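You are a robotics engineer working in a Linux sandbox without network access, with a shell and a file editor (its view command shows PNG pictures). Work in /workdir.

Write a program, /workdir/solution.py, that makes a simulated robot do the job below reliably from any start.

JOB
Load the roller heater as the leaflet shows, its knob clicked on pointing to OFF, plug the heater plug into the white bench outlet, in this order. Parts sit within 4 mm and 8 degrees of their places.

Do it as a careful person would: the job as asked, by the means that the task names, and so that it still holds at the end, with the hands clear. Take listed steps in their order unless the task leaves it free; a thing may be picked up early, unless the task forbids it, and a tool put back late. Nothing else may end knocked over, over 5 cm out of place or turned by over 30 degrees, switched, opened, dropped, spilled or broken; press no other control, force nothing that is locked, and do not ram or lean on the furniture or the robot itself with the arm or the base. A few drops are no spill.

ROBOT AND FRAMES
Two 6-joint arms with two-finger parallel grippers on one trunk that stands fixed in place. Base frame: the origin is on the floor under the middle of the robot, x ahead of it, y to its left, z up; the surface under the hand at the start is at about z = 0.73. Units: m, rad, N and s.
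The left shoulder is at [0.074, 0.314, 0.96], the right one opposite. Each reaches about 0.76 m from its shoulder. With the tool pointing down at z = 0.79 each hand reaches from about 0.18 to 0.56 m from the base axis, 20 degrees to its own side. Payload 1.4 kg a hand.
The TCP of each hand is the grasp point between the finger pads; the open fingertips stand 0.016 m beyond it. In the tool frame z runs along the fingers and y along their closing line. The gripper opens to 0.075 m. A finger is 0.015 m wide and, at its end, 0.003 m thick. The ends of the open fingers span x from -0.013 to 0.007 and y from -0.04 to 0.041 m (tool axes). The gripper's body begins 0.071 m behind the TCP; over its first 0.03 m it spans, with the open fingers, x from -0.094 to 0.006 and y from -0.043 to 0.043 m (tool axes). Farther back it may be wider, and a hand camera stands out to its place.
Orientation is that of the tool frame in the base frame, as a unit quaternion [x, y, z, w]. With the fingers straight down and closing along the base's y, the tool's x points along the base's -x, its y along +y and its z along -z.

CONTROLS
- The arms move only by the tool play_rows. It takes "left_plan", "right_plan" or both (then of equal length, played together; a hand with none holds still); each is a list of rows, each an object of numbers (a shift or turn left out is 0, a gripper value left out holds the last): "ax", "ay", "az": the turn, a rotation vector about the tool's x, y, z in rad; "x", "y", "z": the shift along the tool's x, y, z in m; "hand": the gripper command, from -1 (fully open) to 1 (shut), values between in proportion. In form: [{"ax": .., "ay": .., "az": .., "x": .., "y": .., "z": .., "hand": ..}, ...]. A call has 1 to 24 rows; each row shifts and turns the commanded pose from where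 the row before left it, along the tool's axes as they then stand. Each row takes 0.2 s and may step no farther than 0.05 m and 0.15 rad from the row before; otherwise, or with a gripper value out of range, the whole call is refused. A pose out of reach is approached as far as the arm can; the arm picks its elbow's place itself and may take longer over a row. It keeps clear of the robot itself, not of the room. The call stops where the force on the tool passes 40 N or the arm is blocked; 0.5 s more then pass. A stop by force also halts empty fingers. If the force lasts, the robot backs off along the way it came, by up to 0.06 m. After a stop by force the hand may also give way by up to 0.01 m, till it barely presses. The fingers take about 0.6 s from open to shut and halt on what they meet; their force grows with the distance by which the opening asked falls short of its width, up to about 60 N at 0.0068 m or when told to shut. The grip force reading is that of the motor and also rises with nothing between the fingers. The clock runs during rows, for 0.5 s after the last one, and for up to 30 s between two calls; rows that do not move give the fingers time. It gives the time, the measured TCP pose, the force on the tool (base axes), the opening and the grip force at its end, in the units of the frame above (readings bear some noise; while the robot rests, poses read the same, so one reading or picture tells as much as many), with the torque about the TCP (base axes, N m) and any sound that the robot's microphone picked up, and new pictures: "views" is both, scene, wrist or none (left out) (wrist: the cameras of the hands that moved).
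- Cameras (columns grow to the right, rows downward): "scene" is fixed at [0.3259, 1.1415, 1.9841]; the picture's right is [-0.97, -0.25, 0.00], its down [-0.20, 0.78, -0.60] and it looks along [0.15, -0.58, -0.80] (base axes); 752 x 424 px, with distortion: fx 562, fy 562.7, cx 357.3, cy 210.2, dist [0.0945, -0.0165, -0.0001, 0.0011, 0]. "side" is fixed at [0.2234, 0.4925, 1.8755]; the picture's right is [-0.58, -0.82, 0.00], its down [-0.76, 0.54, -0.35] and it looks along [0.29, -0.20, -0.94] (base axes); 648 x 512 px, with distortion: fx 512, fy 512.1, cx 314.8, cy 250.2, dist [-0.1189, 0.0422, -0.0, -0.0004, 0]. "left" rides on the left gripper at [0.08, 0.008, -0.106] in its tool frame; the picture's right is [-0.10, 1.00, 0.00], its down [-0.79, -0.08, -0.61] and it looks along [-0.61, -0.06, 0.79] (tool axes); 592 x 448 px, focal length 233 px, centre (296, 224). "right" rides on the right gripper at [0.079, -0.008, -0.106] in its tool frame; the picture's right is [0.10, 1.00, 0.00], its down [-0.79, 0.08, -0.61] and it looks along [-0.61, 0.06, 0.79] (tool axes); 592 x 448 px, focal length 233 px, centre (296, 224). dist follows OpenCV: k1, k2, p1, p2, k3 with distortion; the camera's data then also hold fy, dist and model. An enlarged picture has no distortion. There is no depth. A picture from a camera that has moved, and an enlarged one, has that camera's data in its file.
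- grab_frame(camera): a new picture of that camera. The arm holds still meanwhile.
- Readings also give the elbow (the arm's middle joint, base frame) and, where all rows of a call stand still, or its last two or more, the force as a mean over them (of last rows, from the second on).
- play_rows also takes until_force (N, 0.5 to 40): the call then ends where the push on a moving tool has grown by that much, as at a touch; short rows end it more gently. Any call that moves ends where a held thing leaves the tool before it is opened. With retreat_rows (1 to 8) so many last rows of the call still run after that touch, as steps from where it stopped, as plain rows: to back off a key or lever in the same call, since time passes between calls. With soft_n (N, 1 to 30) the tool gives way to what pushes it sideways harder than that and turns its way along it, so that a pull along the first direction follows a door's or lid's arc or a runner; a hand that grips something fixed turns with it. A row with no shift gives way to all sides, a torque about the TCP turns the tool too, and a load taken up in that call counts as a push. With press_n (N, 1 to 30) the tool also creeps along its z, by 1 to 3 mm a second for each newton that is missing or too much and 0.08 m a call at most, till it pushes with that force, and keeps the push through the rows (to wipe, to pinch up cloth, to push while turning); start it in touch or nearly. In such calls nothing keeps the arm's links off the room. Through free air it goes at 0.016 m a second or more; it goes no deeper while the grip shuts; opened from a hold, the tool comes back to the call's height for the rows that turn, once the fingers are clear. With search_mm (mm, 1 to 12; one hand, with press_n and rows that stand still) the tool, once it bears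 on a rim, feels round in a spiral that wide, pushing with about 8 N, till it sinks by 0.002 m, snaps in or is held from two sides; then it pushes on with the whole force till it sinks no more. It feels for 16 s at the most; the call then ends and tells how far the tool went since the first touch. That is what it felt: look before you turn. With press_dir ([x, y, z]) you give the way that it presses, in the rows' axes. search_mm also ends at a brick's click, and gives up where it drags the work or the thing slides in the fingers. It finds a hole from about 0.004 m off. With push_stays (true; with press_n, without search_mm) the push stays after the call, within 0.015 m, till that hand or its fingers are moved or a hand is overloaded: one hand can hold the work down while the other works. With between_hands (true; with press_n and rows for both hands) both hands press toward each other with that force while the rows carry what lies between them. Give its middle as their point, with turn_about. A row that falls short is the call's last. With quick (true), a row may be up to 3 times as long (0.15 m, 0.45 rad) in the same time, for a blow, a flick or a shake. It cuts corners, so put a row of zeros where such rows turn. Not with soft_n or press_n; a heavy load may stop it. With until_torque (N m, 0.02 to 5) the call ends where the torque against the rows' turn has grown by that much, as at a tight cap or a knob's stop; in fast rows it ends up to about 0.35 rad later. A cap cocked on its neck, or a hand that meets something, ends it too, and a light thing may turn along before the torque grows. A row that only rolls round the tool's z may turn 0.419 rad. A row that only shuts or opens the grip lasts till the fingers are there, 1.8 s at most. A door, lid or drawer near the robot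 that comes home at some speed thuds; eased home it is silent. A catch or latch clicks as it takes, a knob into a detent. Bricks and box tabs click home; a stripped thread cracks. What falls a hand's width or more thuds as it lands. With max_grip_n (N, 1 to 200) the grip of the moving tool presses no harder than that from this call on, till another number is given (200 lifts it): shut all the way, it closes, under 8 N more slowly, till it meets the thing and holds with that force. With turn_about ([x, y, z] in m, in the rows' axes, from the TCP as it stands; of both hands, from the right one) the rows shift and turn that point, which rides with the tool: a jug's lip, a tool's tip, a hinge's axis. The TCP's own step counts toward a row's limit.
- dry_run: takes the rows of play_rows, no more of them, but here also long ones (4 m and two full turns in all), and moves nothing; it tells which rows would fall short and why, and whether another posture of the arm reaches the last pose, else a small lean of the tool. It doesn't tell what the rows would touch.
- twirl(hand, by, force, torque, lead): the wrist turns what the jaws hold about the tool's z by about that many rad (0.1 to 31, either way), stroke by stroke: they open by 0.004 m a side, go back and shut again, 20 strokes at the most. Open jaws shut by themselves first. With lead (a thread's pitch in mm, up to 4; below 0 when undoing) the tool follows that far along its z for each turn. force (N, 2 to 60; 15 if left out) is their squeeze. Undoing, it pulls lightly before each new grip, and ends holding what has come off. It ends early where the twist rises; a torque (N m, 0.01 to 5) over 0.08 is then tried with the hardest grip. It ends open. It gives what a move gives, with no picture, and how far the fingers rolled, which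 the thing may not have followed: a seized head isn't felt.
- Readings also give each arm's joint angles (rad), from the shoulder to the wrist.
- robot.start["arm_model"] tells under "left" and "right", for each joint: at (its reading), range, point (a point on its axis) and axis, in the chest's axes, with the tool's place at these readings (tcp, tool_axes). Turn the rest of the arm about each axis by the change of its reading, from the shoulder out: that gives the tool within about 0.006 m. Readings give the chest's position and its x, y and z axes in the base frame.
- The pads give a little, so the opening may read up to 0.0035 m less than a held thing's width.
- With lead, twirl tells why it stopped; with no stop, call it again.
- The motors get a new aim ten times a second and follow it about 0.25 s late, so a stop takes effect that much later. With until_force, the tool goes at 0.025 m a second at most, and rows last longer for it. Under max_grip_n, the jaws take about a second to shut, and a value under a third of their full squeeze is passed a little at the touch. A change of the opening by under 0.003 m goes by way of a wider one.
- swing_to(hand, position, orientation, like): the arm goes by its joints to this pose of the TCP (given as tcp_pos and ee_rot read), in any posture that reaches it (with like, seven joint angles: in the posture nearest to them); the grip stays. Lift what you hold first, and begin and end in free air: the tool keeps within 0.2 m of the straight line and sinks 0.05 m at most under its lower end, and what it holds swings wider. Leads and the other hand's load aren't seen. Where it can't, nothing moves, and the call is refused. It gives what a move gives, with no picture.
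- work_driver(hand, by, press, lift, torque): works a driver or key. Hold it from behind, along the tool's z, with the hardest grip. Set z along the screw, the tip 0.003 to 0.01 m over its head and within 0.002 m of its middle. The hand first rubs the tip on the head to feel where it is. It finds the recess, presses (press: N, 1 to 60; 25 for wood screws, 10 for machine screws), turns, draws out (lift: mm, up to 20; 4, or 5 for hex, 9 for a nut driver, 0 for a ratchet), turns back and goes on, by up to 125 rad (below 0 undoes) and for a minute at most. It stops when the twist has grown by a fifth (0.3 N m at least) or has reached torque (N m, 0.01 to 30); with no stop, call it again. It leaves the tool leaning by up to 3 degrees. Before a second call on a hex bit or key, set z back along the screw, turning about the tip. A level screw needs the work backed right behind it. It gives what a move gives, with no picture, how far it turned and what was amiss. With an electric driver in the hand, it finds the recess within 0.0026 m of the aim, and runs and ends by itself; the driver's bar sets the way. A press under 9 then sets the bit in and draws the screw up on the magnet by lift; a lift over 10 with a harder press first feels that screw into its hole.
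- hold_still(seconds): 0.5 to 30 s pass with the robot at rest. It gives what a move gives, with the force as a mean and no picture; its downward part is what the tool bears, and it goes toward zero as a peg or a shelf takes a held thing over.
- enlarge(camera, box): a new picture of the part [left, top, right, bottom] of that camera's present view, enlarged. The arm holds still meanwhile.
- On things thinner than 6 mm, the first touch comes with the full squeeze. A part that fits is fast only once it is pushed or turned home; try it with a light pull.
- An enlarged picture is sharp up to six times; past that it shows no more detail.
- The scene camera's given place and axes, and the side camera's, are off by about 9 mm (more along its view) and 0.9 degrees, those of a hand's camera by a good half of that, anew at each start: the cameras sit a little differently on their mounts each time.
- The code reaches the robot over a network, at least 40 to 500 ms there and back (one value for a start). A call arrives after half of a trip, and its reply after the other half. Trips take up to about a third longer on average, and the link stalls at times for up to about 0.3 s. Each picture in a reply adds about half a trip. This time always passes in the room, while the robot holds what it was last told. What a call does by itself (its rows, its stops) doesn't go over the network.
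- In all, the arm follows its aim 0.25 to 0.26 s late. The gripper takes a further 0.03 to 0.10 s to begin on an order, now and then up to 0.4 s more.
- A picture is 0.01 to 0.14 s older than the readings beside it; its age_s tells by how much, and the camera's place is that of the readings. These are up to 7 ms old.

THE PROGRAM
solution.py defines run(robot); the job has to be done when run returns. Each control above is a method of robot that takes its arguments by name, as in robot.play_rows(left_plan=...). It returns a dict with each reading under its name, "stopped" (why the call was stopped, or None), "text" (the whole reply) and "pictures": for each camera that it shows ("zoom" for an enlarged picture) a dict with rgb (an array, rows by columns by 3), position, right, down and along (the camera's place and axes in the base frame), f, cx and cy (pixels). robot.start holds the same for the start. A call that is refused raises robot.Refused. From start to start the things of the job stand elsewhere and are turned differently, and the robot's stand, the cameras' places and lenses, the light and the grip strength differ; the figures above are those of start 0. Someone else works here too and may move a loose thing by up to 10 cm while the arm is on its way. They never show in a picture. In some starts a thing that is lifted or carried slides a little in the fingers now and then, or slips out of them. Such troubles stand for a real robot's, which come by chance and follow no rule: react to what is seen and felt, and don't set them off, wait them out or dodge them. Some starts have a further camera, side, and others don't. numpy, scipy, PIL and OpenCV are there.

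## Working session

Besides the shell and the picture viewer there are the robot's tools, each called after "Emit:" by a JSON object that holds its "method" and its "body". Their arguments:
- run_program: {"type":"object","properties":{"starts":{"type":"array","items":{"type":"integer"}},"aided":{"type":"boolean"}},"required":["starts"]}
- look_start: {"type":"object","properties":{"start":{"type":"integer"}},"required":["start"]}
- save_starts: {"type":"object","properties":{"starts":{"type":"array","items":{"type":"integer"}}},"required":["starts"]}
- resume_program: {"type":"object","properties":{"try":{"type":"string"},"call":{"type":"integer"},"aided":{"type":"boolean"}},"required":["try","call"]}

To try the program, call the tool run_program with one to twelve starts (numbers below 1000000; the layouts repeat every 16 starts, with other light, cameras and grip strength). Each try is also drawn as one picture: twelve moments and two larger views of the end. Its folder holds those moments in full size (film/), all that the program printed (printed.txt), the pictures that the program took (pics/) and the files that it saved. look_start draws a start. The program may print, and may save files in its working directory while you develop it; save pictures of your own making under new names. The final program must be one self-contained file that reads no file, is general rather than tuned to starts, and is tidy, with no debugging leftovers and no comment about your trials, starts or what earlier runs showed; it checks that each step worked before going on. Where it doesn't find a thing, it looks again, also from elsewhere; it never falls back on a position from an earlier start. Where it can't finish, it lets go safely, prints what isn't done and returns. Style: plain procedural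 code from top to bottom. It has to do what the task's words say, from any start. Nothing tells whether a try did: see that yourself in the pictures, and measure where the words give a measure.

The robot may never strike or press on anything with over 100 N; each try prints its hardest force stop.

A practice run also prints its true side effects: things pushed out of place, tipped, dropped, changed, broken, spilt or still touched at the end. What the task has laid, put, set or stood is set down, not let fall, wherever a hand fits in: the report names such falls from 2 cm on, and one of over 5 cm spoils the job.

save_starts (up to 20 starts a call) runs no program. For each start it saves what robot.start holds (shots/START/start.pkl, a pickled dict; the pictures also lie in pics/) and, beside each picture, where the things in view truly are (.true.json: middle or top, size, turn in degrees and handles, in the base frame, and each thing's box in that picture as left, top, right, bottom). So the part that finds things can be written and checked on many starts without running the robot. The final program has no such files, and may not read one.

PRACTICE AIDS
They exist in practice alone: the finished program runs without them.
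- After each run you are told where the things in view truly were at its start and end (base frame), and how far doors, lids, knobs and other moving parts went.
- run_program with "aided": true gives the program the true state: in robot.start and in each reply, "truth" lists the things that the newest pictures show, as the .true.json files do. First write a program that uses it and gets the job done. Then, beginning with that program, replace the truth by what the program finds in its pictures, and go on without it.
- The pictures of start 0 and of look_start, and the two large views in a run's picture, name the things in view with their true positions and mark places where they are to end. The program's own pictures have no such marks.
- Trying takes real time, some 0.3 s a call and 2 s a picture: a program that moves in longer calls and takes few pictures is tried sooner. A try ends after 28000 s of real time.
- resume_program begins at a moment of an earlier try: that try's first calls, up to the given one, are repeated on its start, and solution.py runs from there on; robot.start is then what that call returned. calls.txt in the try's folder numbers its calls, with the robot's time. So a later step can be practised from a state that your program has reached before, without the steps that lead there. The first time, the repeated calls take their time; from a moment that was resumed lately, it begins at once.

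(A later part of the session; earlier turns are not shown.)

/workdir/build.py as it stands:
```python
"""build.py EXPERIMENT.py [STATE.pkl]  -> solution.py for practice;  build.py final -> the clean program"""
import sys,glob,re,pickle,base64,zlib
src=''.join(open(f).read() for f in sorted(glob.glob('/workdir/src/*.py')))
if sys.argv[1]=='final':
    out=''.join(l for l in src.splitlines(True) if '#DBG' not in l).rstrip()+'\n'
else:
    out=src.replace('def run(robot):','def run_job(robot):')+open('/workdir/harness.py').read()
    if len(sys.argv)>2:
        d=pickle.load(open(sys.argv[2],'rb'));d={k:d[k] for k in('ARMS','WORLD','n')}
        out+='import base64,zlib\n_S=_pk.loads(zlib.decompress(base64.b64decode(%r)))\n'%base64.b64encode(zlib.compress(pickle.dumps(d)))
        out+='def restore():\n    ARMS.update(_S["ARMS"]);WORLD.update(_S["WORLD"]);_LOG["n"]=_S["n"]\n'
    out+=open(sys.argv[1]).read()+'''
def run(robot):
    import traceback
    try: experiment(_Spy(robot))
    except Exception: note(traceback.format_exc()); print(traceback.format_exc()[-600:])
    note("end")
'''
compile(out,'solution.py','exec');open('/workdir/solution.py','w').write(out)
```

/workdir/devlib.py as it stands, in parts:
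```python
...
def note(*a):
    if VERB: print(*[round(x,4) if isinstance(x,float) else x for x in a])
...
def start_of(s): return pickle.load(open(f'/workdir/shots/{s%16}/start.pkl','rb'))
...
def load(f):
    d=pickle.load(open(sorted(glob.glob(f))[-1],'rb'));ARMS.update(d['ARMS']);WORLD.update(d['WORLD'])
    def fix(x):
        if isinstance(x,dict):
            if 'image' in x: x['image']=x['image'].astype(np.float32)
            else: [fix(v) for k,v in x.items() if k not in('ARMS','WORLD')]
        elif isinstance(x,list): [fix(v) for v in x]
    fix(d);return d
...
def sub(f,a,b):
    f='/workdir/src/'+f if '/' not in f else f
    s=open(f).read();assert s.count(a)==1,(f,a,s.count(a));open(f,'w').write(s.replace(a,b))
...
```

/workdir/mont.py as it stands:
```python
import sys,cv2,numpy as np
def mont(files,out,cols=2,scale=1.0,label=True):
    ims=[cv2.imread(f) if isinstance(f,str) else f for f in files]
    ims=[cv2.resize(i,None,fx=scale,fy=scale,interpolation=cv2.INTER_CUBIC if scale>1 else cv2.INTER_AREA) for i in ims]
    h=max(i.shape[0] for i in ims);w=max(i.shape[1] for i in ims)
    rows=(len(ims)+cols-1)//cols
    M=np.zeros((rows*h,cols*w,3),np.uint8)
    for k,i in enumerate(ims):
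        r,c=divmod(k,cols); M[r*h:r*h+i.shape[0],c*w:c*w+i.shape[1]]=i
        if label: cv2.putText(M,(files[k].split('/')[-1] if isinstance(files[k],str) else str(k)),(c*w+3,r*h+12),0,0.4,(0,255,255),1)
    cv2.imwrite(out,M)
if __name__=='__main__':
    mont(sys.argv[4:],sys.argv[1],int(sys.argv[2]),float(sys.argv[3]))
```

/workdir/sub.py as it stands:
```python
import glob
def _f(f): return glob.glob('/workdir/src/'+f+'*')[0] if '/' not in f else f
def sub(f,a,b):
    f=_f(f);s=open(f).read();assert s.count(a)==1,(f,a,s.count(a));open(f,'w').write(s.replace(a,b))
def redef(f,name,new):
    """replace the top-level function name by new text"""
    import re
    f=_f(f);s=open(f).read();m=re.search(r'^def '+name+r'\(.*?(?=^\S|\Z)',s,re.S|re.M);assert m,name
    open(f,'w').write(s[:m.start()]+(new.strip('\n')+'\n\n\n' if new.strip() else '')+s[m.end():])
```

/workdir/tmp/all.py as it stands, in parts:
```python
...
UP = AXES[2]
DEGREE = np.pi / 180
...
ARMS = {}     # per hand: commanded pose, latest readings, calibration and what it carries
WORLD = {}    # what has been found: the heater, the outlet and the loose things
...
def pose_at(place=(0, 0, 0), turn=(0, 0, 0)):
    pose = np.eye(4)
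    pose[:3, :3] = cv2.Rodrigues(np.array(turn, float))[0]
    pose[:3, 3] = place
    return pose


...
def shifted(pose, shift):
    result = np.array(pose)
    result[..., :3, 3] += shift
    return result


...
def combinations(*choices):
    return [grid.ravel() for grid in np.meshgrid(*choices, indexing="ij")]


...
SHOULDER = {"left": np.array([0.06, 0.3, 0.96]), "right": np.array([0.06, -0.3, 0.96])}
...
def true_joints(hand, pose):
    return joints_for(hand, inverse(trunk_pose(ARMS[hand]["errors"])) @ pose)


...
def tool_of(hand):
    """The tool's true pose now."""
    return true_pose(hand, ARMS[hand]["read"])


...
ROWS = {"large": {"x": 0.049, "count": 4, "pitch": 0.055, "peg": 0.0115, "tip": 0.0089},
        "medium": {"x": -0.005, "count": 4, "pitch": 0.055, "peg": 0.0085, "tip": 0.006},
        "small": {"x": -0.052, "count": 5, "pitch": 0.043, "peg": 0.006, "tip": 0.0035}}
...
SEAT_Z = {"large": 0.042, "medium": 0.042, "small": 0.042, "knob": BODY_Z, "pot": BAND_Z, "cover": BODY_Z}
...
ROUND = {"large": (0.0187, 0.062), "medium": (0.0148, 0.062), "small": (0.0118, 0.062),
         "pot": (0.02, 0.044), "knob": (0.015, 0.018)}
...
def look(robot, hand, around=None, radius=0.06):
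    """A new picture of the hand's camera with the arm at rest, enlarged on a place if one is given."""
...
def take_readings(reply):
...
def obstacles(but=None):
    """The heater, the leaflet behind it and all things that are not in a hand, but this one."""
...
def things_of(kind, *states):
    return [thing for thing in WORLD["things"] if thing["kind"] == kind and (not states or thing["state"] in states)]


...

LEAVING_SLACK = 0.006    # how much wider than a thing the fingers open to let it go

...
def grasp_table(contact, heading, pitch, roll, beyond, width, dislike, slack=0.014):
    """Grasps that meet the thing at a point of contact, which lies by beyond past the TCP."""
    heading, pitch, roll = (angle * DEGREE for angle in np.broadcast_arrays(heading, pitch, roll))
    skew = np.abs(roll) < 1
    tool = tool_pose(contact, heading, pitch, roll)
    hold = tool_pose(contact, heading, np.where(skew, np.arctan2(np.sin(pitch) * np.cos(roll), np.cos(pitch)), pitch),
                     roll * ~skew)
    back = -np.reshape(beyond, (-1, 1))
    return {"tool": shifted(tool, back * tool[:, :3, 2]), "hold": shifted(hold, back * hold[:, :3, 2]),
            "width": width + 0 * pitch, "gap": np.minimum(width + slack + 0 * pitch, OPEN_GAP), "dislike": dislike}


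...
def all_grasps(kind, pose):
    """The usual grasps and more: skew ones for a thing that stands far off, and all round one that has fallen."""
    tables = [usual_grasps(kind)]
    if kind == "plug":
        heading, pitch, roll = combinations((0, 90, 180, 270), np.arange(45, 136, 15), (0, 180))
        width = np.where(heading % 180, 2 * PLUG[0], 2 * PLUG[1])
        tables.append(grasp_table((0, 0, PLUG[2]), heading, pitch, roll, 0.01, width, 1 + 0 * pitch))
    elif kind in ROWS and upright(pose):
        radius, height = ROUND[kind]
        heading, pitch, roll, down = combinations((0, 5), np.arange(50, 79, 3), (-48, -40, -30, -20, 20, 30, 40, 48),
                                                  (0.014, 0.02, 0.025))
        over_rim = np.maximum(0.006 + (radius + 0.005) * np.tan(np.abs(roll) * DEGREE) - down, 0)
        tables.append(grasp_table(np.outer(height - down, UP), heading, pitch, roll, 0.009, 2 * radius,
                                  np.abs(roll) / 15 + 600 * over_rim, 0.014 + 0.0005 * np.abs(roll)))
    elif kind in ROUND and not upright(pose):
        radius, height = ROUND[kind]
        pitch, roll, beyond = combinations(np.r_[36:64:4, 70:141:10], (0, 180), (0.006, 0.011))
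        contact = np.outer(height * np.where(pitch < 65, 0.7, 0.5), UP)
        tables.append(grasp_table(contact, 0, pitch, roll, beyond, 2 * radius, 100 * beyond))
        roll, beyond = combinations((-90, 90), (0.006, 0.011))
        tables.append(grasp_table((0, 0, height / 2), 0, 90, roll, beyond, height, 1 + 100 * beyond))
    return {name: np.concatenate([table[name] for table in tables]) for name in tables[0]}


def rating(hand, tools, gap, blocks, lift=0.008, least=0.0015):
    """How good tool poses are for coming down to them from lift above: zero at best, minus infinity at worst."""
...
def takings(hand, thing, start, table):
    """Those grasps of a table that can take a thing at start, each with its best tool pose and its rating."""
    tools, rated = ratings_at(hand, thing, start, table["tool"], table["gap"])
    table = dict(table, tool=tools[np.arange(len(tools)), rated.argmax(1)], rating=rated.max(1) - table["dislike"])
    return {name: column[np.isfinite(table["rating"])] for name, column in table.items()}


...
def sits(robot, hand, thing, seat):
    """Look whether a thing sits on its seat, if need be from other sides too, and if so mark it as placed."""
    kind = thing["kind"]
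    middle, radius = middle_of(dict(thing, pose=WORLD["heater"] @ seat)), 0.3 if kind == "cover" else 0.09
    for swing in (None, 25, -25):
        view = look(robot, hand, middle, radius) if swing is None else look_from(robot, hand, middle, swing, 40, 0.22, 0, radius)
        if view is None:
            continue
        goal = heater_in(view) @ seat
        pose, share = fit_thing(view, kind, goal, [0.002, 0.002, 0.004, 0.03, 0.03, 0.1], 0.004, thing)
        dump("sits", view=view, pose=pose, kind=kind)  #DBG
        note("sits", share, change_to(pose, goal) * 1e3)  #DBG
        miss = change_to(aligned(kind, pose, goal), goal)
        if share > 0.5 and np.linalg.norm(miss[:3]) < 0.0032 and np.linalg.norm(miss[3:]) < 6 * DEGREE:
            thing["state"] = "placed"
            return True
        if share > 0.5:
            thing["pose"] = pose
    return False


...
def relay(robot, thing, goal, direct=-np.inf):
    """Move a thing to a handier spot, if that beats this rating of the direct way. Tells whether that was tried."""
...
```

```bash
cd /workdir; python - <<'E'
from sub import *
sub('60','''        if share > 0.5 and np.linalg.norm(miss[:3]) < 0.0032 and np.linalg.norm(miss[3:]) < 6 * DEGREE:''',
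'''        on_edge = kind == "cover" and miss[2] > 0.0013
        if share > 0.5 and np.linalg.norm(miss[:3]) < 0.0032 and np.linalg.norm(miss[3:]) < 6 * DEGREE and not on_edge:''')
E
cat > ex/g1.py <<'E'
def experiment(robot):
    restore();take_readings(robot.start)
    ims=[]
    g=ARMS["left"]["gap"]
    for gap in (g,0.052,0.046,0.042,0.038,0.034,0.03,0.026):
        r=robot.play_rows(left_plan=[{"hand":1-2*gap/0.075},{},{}]);take_readings(r)
        v=look(robot,"left",tool_of("left")[:3,3],0.06)
        note(gap,ARMS["left"]["gap"],ARMS["left"]["force"],tool_of("left")[:3,3]*1e3)
        ims.append(cv2.resize(np.clip(v["image"][::-1,::-1,::-1],0,255).astype(np.uint8),(444,336)))
    cv2.imwrite("m.png",np.vstack([np.hstack(ims[:4]),np.hstack(ims[4:])]))
E
python build.py ex/g1.py runs/030_start254/d0096_hover.pkl; sed -n '96,102p' runs/030_start254/calls.txt; cat > t56.py <<'E'
exec(open('devlib.py').read())
d=load('runs/030_start254/d0096_hover.pkl')
th=min(things_of('medium'),key=lambda t:-t['pose'][0,3]);print(th['pose'][:3,3])
T=takings('left',th,th['pose'],all_grasps('medium',th['pose']))
for k in np.argsort(-T['rating'])[:25]:
    t=T['tool'][k];print(round(T['rating'][k],2),round(T['dislike'][k],2),'pitch %.0f head %.0f incl %.0f'%(np.arccos(-t[2,2])/DEGREE,np.arctan2(t[1,2],t[0,2])/DEGREE,np.arcsin(t[2,1])/DEGREE),(t[:3,3]-th['pose'][:3,3])*1e3,true_joints('left',t))
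print(start_of(14)['arm_model']['left'])
E
python t56.py
```

```text
96 216.3 s grab_frame
97 218.7 s play_rows
98 221.2 s play_rows
99 223.2 s play_rows
100 225.1 s play_rows
101 228.4 s play_rows
102 229.9 s play_rows
[0.78  0.135 0.73 ]
-7.92 4.99 pitch 65 head -35 incl 42 [-6.692  4.69  40.801] [-0.184  1.535  2.563 -0.054 -0.386  1.026]
-8.09 4.99 pitch 68 head -40 incl 44 [-6.402  5.376 40.368] [-0.158  1.546  2.545 -0.116 -0.498  1.058]
-8.15 2.67 pitch 71 head -45 incl 37 [-6.027  6.029 39.927] [-0.127  1.623  2.68  -0.087 -0.617  0.944]
-8.22 4.24 pitch 71 head -45 incl 37 [-6.028  6.03  44.927] [-0.127  1.602  2.657 -0.09  -0.617  0.944]
-8.65 4.99 pitch 71 head -40 incl 45 [-6.529  5.482 39.927] [-0.154  1.534  2.468 -0.238 -0.512  1.031]
-8.7 4.99 pitch 71 head -45 incl 45 [-6.027  6.029 39.927] [-0.132  1.587  2.587 -0.145 -0.613  1.081]
-8.83 4.99 pitch 65 head -40 incl 42 [-6.259  5.255 40.8  ] [-0.162  1.585  2.672  0.03  -0.482  1.083]
-9.69 4.99 pitch 68 head -45 incl 44 [-5.911  5.912 40.368] [-0.137  1.619  2.704 -0.    -0.595  1.114]
-9.84 4.99 pitch 74 head -45 incl 46 [-6.127  6.129 39.477] [-0.128  1.581  2.522 -0.266 -0.628  1.047]
-9.9 4.99 pitch 62 head -35 incl 41 [-6.52   4.57  41.222] [-0.187  1.6    2.743  0.116 -0.372  1.045]
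-10.36 7.99 pitch 65 head -35 incl 42 [-6.693  4.692 45.801] [-0.184  1.519  2.55  -0.05  -0.386  1.026]
-10.48 7.99 pitch 68 head -40 incl 44 [-6.404  5.377 45.368] [-0.158  1.53   2.531 -0.114 -0.498  1.058]
-10.59 7.99 pitch 71 head -40 incl 45 [-6.53   5.483 44.927] [-0.154  1.517  2.454 -0.235 -0.512  1.031]
-10.72 7.99 pitch 68 head -35 incl 44 [-6.847  4.8   45.368] [-0.18   1.496  2.453 -0.179 -0.398  1.007]
-10.82 7.84 pitch 74 head -45 incl 38 [-6.13   6.132 50.477] [-0.123  1.562  2.547 -0.221 -0.633  0.909]
-10.99 7.99 pitch 71 head -45 incl 45 [-6.028  6.03  44.927] [-0.132  1.568  2.57  -0.144 -0.613  1.081]
-11.11 7.99 pitch 74 head -45 incl 46 [-6.129  6.13  44.477] [-0.128  1.563  2.505 -0.265 -0.628  1.047]
-11.16 7.84 pitch 71 head -45 incl 37 [-6.03   6.032 50.927] [-0.127  1.579  2.633 -0.09  -0.617  0.944]
-11.34 7.99 pitch 65 head -40 incl 42 [-6.26   5.256 45.8  ] [-0.162  1.567  2.655  0.031 -0.482  1.083]
-11.46 7.99 pitch 71 head 20 incl -45 [-8.008 -2.897 44.929] [-0.323  1.58   2.598 -0.12   0.628 -1.095]
-11.62 7.99 pitch 62 head -30 incl 41 [-6.893  3.987 46.222] [-0.208  1.543  2.64   0.052 -0.278  0.988]
-11.81 4.99 pitch 74 head -50 incl 46 [-5.571  6.639 39.477] [-0.106  1.675  2.728 -0.122 -0.73   1.097]
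-12.26 7.99 pitch 68 head 20 incl -44 [-7.853 -2.841 45.37 ] [-0.318  1.619  2.727  0.031  0.609 -1.129]
-12.31 7.99 pitch 62 head -35 incl 41 [-6.521  4.571 46.222] [-0.187  1.581  2.723  0.115 -0.372  1.045]
-12.78 7.99 pitch 65 head 15 incl -42 [-7.89  -2.098 45.802] [-0.292  1.58   2.685  0.053  0.496 -1.097]
{'at': [-0.625, 0.08255, 0.0, 1.53938, 1.5043, 1.58371, -0.62238], 'range': [[-2.58309, 3.01942], [-1.53589, 2.05949], [0.0, 0.0], [0.03491, 3.05433], [-1.53589, 1.53589], [0.03491, 3.10669], [-2.05949, 2.05949]], 'point': [[0.06, 0.3, -0.0409], [0.0762, 0.3117, 0.0], [0.0762, 0.3117, 0.0], [0.0939, 0.3244, 0.2631], [0.2948, 0.4694, 0.3105], [0.3277, 0.4932, 0.2371], [0.2959, 0.4708, 0.2012]], 'axis': [[0.0, 0.0, -1.0], [-0.5851, 0.811, 0.0], [0.0, 0.0, 0.0], [-0.5851, 0.811, 0.0], [-0.5851, 0.811, 0.0], [0.8109, 0.585, 0.0153], [-0.0048, -0.0195, 0.9998]], 'slides': [False, False, False, False, False, False, False], 'tcp': [0.2525, 0.4732, 0.07], 'tool_axes': [[-1.0, -0.0026, -0.0049], [-0.0027, 0.9998, 0.0195], [0.0048, 0.0195, -0.9998]]}
```

Emit:
{"method": "resume_program", "body": {"try": "030_start254", "call": 100}}

```text
start 254: the program ran to its end; ended at 251 s after 24 calls; force stops 0; side effects: hr medium is still touched; picture: runs/031_start254/film.png
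truly, at the start (base frame, m): large heated roller middle [0.449, -0.087, 0.761], turned -82.0 degrees; large heated roller middle [0.399, 0.068, 0.761], turned -102.0 degrees; large heated roller middle [0.441, 0.253, 0.761], turned -166.0 degrees; large heated roller middle [0.481, -0.173, 0.761], turned -21.0 degrees; medium heated roller middle [0.388, -0.284, 0.761], turned 45.0 degrees; medium heated roller middle [0.363, -0.062, 0.761], turned 136.0 degrees; medium heated roller middle [0.32, -0.17, 0.761], turned -4.0 degrees; medium heated roller middle [0.781, 0.141, 0.761], turned 104.0 degrees; small heated roller middle [0.395, -0.209, 0.761], turned 153.0 degrees; small heated roller middle [0.495, 0.062, 0.761], turned -77.0 degrees; small heated roller middle [0.598, -0.291, 0.761], turned 57.0 degrees; small heated roller middle [0.388, -0.113, 0.761], turned -109.0 degrees; small heated roller middle [0.402, 0.164, 0.761], turned -126.0 degrees; roller pin pot middle [0.457, 0.365, 0.752], turned 82.0 degrees; clear roller cover middle [0.605, 0.566, 0.779], turned -127.0 degrees; heat knob middle [0.44, 0.474, 0.739], turned 53.0 degrees
truly, at the end (base frame, m): large heated roller middle [0.449, -0.087, 0.761], turned -82.0 degrees; large heated roller middle [0.399, 0.068, 0.761], turned -102.0 degrees; large heated roller middle [0.441, 0.253, 0.761], turned -166.0 degrees; large heated roller middle [0.481, -0.173, 0.761], turned -21.0 degrees; medium heated roller middle [0.388, -0.284, 0.761], turned 45.0 degrees; medium heated roller middle [0.363, -0.062, 0.761], turned 136.0 degrees; medium heated roller middle [0.32, -0.17, 0.761], turned -4.0 degrees; medium heated roller middle [0.791, 0.15, 0.761], turned 82.0 degrees; small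 heated roller middle [0.395, -0.209, 0.761], turned 153.0 degrees; small heated roller middle [0.495, 0.062, 0.761], turned -77.0 degrees; small heated roller middle [0.598, -0.291, 0.761], turned 57.0 degrees; small heated roller middle [0.388, -0.113, 0.761], turned -109.0 degrees; small heated roller middle [0.402, 0.164, 0.761], turned -126.0 degrees; roller pin pot middle [0.457, 0.365, 0.752], turned 82.0 degrees; clear roller cover middle [0.605, 0.566, 0.779], turned -127.0 degrees; heat knob middle [0.44, 0.474, 0.739], turned 53.0 degrees
```

```bash
cd /workdir; cat runs/031_start254/log.txt
```

```text
 222.5 #99 c1 0.0681 0.0681 [-0.4  0.7  0.5] [773.57 139.61 771.05]
 226.3 #102 c1 0.052 0.0523 [-0.4 -0.1  1.2] [774.55 139.19 772.74]
 230.1 #105 c1 0.046 0.0462 [-0.6  0.3  1. ] [777.97 137.83 781.02]
 234.0 #108 c1 0.042 0.0424 [0.6 0.2 1.1] [779.55 136.99 783.41]
 238.4 #111 c1 0.038 0.0386 [ 0.3 -0.6  0.3] [780.17 136.55 785.6 ]
 242.5 #114 c1 0.034 0.0347 [-0.3  0.7  1.6] [780.84 136.39 786.81]
 246.6 #117 c1 0.03 0.0302 [0.5 1.1 1.9] [781.71 136.94 788.22]
 250.7 #120 c1 0.026 0.0262 [ 0.5 -0.6  1.2] [782.34 136.81 789.51]
 250.7 #120 c1 end
```

View /workdir/runs/031_start254/m.png

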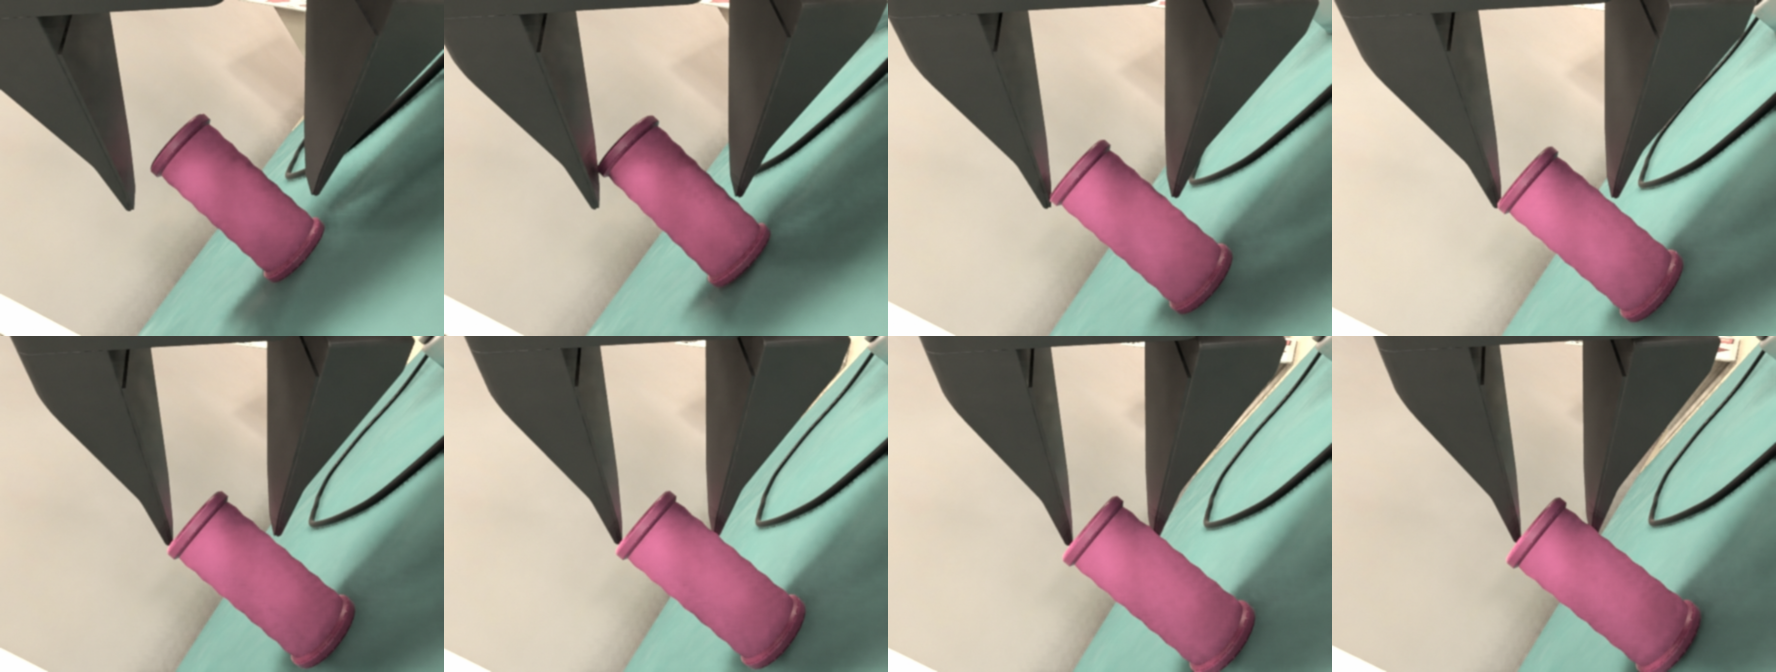

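```bash
cd /workdir; cat > t57.py <<'E'
exec(open('devlib.py').read())
VERB=False
def study():
    th=min([t for k in ROWS for t in things_of(k,'loose')],key=lambda t:-np.linalg.norm(t['pose'][:2,3]-SHOULDER['left'][:2])*(t['pose'][1,3]>0));print(th['kind'],th['pose'][:3,3])
    r,h=ROUND[th['kind']];B=obstacles(but=th)
    for down in (0.006,0.009,0.012,0.016,0.02):
      for beyond in (0.004,0.009):
        res=[]
        for roll in (0,10,15,20,25,30,35,40,45):
            hd,p,ro=combinations(np.arange(-70,40,2.),np.arange(50,85,1.5),(roll,-roll))
            T=grasp_table(th['pose'][:3,3]+(h-down)*UP,hd,p,ro,beyond,2*r,0*p)
            R=rating('left',T['tool'],0.05,B)
            if np.isfinite(R.max()):
                k=R.argmax();res.append('r%d(n%d %.1f h%d p%d)'%(ro[k],np.isfinite(R).sum(),R[k],hd[k],p[k]))
        print(down,beyond,' '.join(res[:4]))
d=load('runs/030_start254/d0096_hover.pkl');study()
d=load('runs/029_start228/d*_world.pkl');study()
E
python t57.py; grep -h "behind\|relay" runs/029_start228/log.txt | head -5
```

```text
medium [0.78  0.135 0.73 ]
0.006 0.004 r30(n1 -5.3 h-44 p74) r35(n13 -2.7 h-42 p74) r40(n39 -1.7 h-42 p75) r45(n89 -1.3 h-40 p74)
0.006 0.009 r30(n2 -4.3 h-46 p74) r35(n17 -2.3 h-44 p74) r40(n63 -1.5 h-44 p75) r45(n153 -1.2 h-42 p74)
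0.009 0.004 r35(n5 -3.2 h-42 p74) r40(n34 -1.9 h-42 p74) r45(n68 -1.4 h-40 p74)
0.009 0.009 r35(n12 -2.7 h-44 p74) r40(n52 -1.7 h-44 p74) r45(n118 -1.3 h-42 p74)
0.012 0.004 r35(n3 -3.7 h-42 p72) r40(n22 -2.3 h-42 p72) r45(n55 -1.6 h-40 p72)
0.012 0.009 r35(n9 -3.1 h-44 p72) r40(n31 -2.0 h-44 p72) r45(n89 -1.5 h-42 p72)
0.016 0.004 r35(n1 -5.2 h-42 p71) r40(n13 -2.9 h-40 p72) r45(n36 -2.0 h-40 p71)
0.016 0.009 r35(n3 -4.0 h-44 p71) r40(n19 -2.4 h-44 p72) r45(n62 -1.7 h-42 p71)
0.02 0.004 r40(n6 -3.5 h-40 p71) r45(n23 -2.4 h-40 p71)
0.02 0.009 r35(n1 -5.2 h-44 p71) r40(n11 -2.9 h-42 p71) r45(n37 -2.1 h-42 p71)
medium [0.763 0.171 0.73 ]
0.006 0.004 r-20(n3 -3.7 h26 p68) r-25(n25 -1.9 h24 p68) r-30(n83 -1.2 h22 p68) r-35(n158 -0.8 h20 p68)
0.006 0.009 r0(n2 -6.7 h-4 p56) r-10(n4 -4.5 h-4 p56) r-15(n9 -3.8 h-6 p56) r-20(n21 -2.4 h26 p68)
0.009 0.004 r-20(n1 -4.6 h26 p68) r-25(n12 -2.2 h24 p66) r-30(n64 -1.3 h22 p66) r-35(n134 -0.9 h20 p66)
0.009 0.009 r-20(n16 -2.9 h26 p68) r-25(n42 -1.6 h24 p66) r-30(n97 -1.0 h22 p66) r-35(n192 -0.8 h20 p66)
0.012 0.004 r-25(n7 -2.7 h24 p66) r-30(n37 -1.6 h22 p66) r-35(n104 -1.0 h20 p66) r-40(n205 -0.8 h18 p66)
0.012 0.009 r-20(n6 -3.5 h24 p66) r-25(n23 -1.8 h24 p66) r-30(n83 -1.2 h22 p66) r-35(n156 -0.9 h20 p66)
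0.016 0.004 r-25(n3 -3.4 h22 p65) r-30(n23 -1.9 h22 p65) r-35(n64 -1.2 h20 p65) r-40(n162 -1.0 h18 p65)
0.016 0.009 r-20(n3 -4.2 h24 p65) r-25(n12 -2.3 h24 p65) r-30(n46 -1.4 h22 p65) r-35(n113 -1.0 h20 p65)
0.02 0.004 r-25(n1 -4.5 h22 p63) r-30(n14 -2.5 h20 p63) r-35(n43 -1.5 h20 p63) r-40(n123 -1.1 h18 p63)
0.02 0.009 r-20(n1 -5.3 h24 p65) r-25(n7 -2.8 h22 p63) r-30(n22 -1.7 h22 p63) r-35(n73 -1.2 h20 p63)
 152.5 #85 c30 behind medium [0.76 0.17 0.73] -3.9785
 152.5 #85 c33 relay -4.4652 left (array([0.41, 0.29, 0.73]), array([0., 0., 1.]))
 211.1 #104 c36 behind small [ 0.6  -0.24  0.73] -0.0337
 211.1 #104 c36 behind small [ 0.6  -0.24  0.73] -0.0337
 211.1 #104 c37 behind small [ 0.6  -0.24  0.73] -0.0337
```

```bash
cd /workdir; head -24 runs/028*/log.txt | cut -c1-150; grep -h -A14 "behind medium" runs/029_start228/log.txt | grep "grip\|load\|set down\|approach" | cut -c1-150;  grep -h -A14 "behind medium" runs/027_start206/log.txt | grep "grip\|load\|set down\|approach" | cut -c1-150 | head
```

```text
   0.0 #101 c2 behind medium [0.78 0.13 0.73] -8.7099
   0.0 #101 c5 relay -7.7356 left (array([0.41, 0.32, 0.73]), array([ 0.15, -0.03,  0.99]))
   0.0 #101 c6 approach left medium [779.26 134.26 730.  ] -7.7356 70.9693
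 218.2 #105 c7 hover 0.9355 [ 1.07 -0.19 -0.35]
 222.5 #107 c7 settle left 0 [-1.02 -2.58 -3.06  3.89  1.58 -8.22]
 224.3 #108 c7 settle left 1 [-1.15 -0.33 -2.14 -4.15  8.76  3.25]
 226.7 #109 c7 grip 27.8 29.6 [  5.29  -1.66  12.27  -0.96 -45.71  -9.72]
 226.7 #109 c7 tool_for -0.3711
 237.1 #113 c8 load 0.8286 [ 8.41  0.99  1.75 -6.43 36.88 15.56] 27.8
 237.1 #113 c8 tool_for -0.3919
 241.9 #115 c8 settle left 0 [-0.16 -0.94  0.69 -7.03 -5.32 -0.9 ]
 243.5 #116 c8 set down [  3.98   1.25   1.13  11.24 -20.18  -3.82] [0.5 0.7 1.9]
 246.5 #118 c8 behind small [ 0.59 -0.3   0.73] -0.0322
 246.5 #118 c8 end
 152.5 #85 c35 approach left medium [763.26 171.26 730.  ] -4.4652 61.992
 194.4 #95 c35 grip 27.8 29.6 [  4.31  -0.64   6.32  -8.59 -34.16   6.6 ]
 202.6 #99 c36 load 0.8889 [ 0.74 -0.98  3.88  3.33 18.36 -5.65] 27.8
 208.1 #102 c36 set down [ 2.22  0.56  1.12  3.34 -9.11  2.83] [-0.6  0.6  1.2]
 205.6 #101 c32 approach left medium [779.26 134.26 730.46] -5.5419 67.9618
 231.4 #109 c33 grip 0.1 29.6 [  4.64  -0.22  12.04  -2.44 -38.25  -2.28]
 234.4 #111 c35 approach left medium [780.18 133.93 729.62] -5.5164 68.0046
 242.1 #114 c37 load_part large -0.9088
 242.1 #114 c37 approach left large [443.35 250.49 729.8 ] -0.9088 37.9641
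 259.9 #121 c38 grip 36.7 37.4 [ 0.1  -0.54  2.45  0.77 -3.77 -2.93]
 265.4 #124 c38 load 0.9583 [-0.62 -0.16  0.09  3.45 -8.16 -2.64] 36.7
```

```bash
cd /workdir; python - <<'E'
from sub import *
sub('55','''    back = -np.reshape(beyond, (-1, 1))
    return {"tool": shifted(tool, back * tool[:, :3, 2]), "hold": shifted(hold, back * hold[:, :3, 2]),
''','''    back = -np.reshape(beyond, (-1, 1))
    aside = SKEW_LEAD * np.tan(roll * skew)[:, None] * tool[:, :3, 1]
    return {"tool": shifted(tool, back * tool[:, :3, 2] + aside), "hold": shifted(hold, back * hold[:, :3, 2]),
''')
sub('55','''LEAVING_SLACK = 0.006 ''','''SKEW_LEAD = 0.009    # in a skew grasp the lower finger has to touch first, or the upper one rides up on the rim
LEAVING_SLACK = 0.006 ''')
sub('55','''        heading, pitch, roll, down = combinations((0, 5), np.arange(50, 79, 3), (-48, -40, -30, -20, 20, 30, 40, 48),
                                                  (0.014, 0.02, 0.025))
        over_rim = np.maximum(0.006 + (radius + 0.005) * np.tan(np.abs(roll) * DEGREE) - down, 0)
        tables.append(grasp_table(np.outer(height - down, UP), heading, pitch, roll, 0.009, 2 * radius,
                                  np.abs(roll) / 15 + 600 * over_rim, 0.014 + 0.0005 * np.abs(roll)))
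''','''        heading, pitch, roll, beyond = combinations((0, 3, 7), np.arange(53, 78, 3), np.r_[-45:-19:5, 20:46:5], (0.003, 0.006, 0.009))
        down = 0.008 + (radius + 0.003) * np.tan(np.abs(roll) * DEGREE)
        tables.append(grasp_table(np.outer(height - down, UP), heading, pitch, roll, beyond, 2 * radius,
                                  np.abs(roll) / 12 + 250 * (beyond - 0.003), 0.014 + 0.0005 * np.abs(roll)))
''')
E
python t56.py | head -8 | cut -c1-150
cat > ex/g2.py <<'E'
def experiment(robot):
    restore();take_readings(robot.start)
    th=min(things_of('medium'),key=lambda t:-t['pose'][0,3])
    g0=globals()["grip"]
    def grip2(robot,hand,force):
        v=look(robot,"left",tool_of("left")[:3,3],0.06);r=g0(robot,hand,force);w=look(robot,"left",tool_of("left")[:3,3],0.06)
        cv2.imwrite("m.png",np.hstack([cv2.resize(np.clip(x["image"][::-1,::-1,::-1],0,255).astype(np.uint8),(444,336)) for x in (v,w)]))
        return r
    globals()["grip"]=grip2
    relay(robot, th, WORLD["heater"] @ pose_at((ROWS["medium"]["x"], 0, SEAT_Z["medium"])))
E
python build.py ex/g2.py runs/030_start254/d0096_hover.pkl
```

```text
[0.78  0.135 0.73 ]
-8.49 4.5 pitch 71 head -37 incl 42 [ 0.943  7.263 44.169] [-0.16   1.571  2.567 -0.187 -0.458  0.955]
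-8.79 3.33 pitch 71 head -37 incl 37 [ 2.467  5.389 44.63 ] [-0.159  1.609  2.659 -0.133 -0.459  0.868]
-9.2 5.25 pitch 71 head -40 incl 42 [-0.852  9.026 45.145] [-0.145  1.572  2.577 -0.165 -0.52   0.983]
-9.27 5.25 pitch 71 head -37 incl 42 [-1.323  8.97  45.144] [-0.158  1.542  2.511 -0.214 -0.46   0.956]
-9.42 4.08 pitch 71 head -40 incl 37 [ 0.572  7.076 45.605] [-0.144  1.613  2.675 -0.108 -0.521  0.896]
-9.43 4.83 pitch 71 head -40 incl 37 [-1.601  8.899 46.581] [-0.142  1.575  2.601 -0.144 -0.523  0.897]
-9.7 5.25 pitch 74 head -43 incl 43 [-0.715  9.371 44.795] [-0.128  1.596  2.582 -0.23  -0.596  0.98 ]
```

Emit:
{"method": "resume_program", "body": {"try": "030_start254", "call": 96}}

```text
start 254: the program ran to its end; ended at 230 s after 6 calls; force stops 0; side effects: none; picture: runs/032_start254/film.png
truly, at the start (base frame, m): large heated roller middle [0.449, -0.087, 0.761], turned -82.0 degrees; large heated roller middle [0.399, 0.068, 0.761], turned -102.0 degrees; large heated roller middle [0.441, 0.253, 0.761], turned -166.0 degrees; large heated roller middle [0.481, -0.173, 0.761], turned -21.0 degrees; medium heated roller middle [0.388, -0.284, 0.761], turned 45.0 degrees; medium heated roller middle [0.363, -0.062, 0.761], turned 136.0 degrees; medium heated roller middle [0.32, -0.17, 0.761], turned -4.0 degrees; medium heated roller middle [0.781, 0.141, 0.761], turned 104.0 degrees; small heated roller middle [0.395, -0.209, 0.761], turned 153.0 degrees; small heated roller middle [0.495, 0.062, 0.761], turned -77.0 degrees; small heated roller middle [0.598, -0.291, 0.761], turned 57.0 degrees; small heated roller middle [0.388, -0.113, 0.761], turned -109.0 degrees; small heated roller middle [0.402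, 0.164, 0.761], turned -126.0 degrees; roller pin pot middle [0.457, 0.365, 0.752], turned 82.0 degrees; clear roller cover middle [0.605, 0.566, 0.779], turned -127.0 degrees; heat knob middle [0.44, 0.474, 0.739], turned 53.0 degrees
truly, at the end (base frame, m): large heated roller middle [0.449, -0.087, 0.761], turned -82.0 degrees; large heated roller middle [0.399, 0.068, 0.761], turned -102.0 degrees; large heated roller middle [0.441, 0.253, 0.761], turned -166.0 degrees; large heated roller middle [0.481, -0.173, 0.761], turned -21.0 degrees; medium heated roller middle [0.388, -0.284, 0.761], turned 45.0 degrees; medium heated roller middle [0.363, -0.062, 0.761], turned 136.0 degrees; medium heated roller middle [0.32, -0.17, 0.761], turned -4.0 degrees; medium heated roller middle [0.787, 0.14, 0.761], turned 108.0 degrees; small heated roller middle [0.395, -0.209, 0.761], turned 153.0 degrees; small heated roller middle [0.495, 0.062, 0.761], turned -77.0 degrees; small heated roller middle [0.598, -0.291, 0.761], turned 57.0 degrees; small heated roller middle [0.388, -0.113, 0.761], turned -109.0 degrees; small heated roller middle [0.402, 0.164, 0.761], turned -126.0 degrees; roller pin pot middle [0.457, 0.365, 0.752], turned 82.0 degrees; clear roller cover middle [0.605, 0.566, 0.779], turned -127.0 degrees; heat knob middle [0.44, 0.474, 0.739], turned 53.0 degrees
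```

```bash
cd /workdir; ls; ls runs | tail -20; cat runs/032_start254/log.txt | cut -c1-260 | head -60; cat ex/g2.py
```

```text
H.pkl
build.py
cal.pkl
cal2.pkl
dev.py
devlib.py
ex
harness.py
hm.py
kin.py
lg.sh
mklay.py
mont.py
old
pics
runs
shots
show.py
solution.py
src
start0
sub.py
summ.py
t1.py
t10.py
t11.py
t12.py
t13.py
t14.py
t15.py
t16.py
t17.py
t18.py
t19.py
t2.py
t20.py
t21.py
t22.py
t23.py
t24.py
t25.py
t26.py
t27.py
t28.py
t29.py
t3.py
t30.py
t31.py
t32.py
t33.py
t34.py
t35.py
t36.py
t37.py
t38.py
t39.py
t4.py
t40.py
t41.py
t42.py
t43.py
t44.py
t45.py
t46.py
t47.py
t48.py
t49.py
t5.py
t50.py
t51.py
t52.py
t53.py
t54.py
t55.py
t56.py
t57.py
t6.py
t7.py
t8.py
t9.py
t9b.py
t9c.py
tmp
truth.pkl
vis.py
026_start6
027_start206
027_start208
027_start210
027_start214
028_start206
029_start224
029_start227
029_start228
029_start231
029_start232
029_start234
030_start245
030_start247
030_start248
030_start251
030_start252
030_start254
031_start254
032_start254
   0.0 #96 c5 relay -8.8675 left (array([0.41, 0.32, 0.73]), array([ 0.15, -0.03,  0.99]))
   0.0 #96 c7 approach left medium [780.3  134.83 730.  ] -8.8675 71.0215
 223.1 #99 c7 hover 0.7742 [-0.19 -0.02 -0.62]
 227.8 #101 c7 astray left [  15.21   -4.19   49.75  -17.91 -113.96   -6.92] [-1.7 -0.1  3.7]
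 227.8 #101 c7 settle left 0 [-14.95   4.58 -49.66  20.1  112.82   7.43]
 229.7 #102 c7 end
def experiment(robot):
    restore();take_readings(robot.start)
    th=min(things_of('medium'),key=lambda t:-t['pose'][0,3])
    g0=globals()["grip"]
    def grip2(robot,hand,force):
        v=look(robot,"left",tool_of("left")[:3,3],0.06);r=g0(robot,hand,force);w=look(robot,"left",tool_of("left")[:3,3],0.06)
        cv2.imwrite("m.png",np.hstack([cv2.resize(np.clip(x["image"][::-1,::-1,::-1],0,255).astype(np.uint8),(444,336)) for x in (v,w)]))
        return r
    globals()["grip"]=grip2
    relay(robot, th, WORLD["heater"] @ pose_at((ROWS["medium"]["x"], 0, SEAT_Z["medium"])))
```

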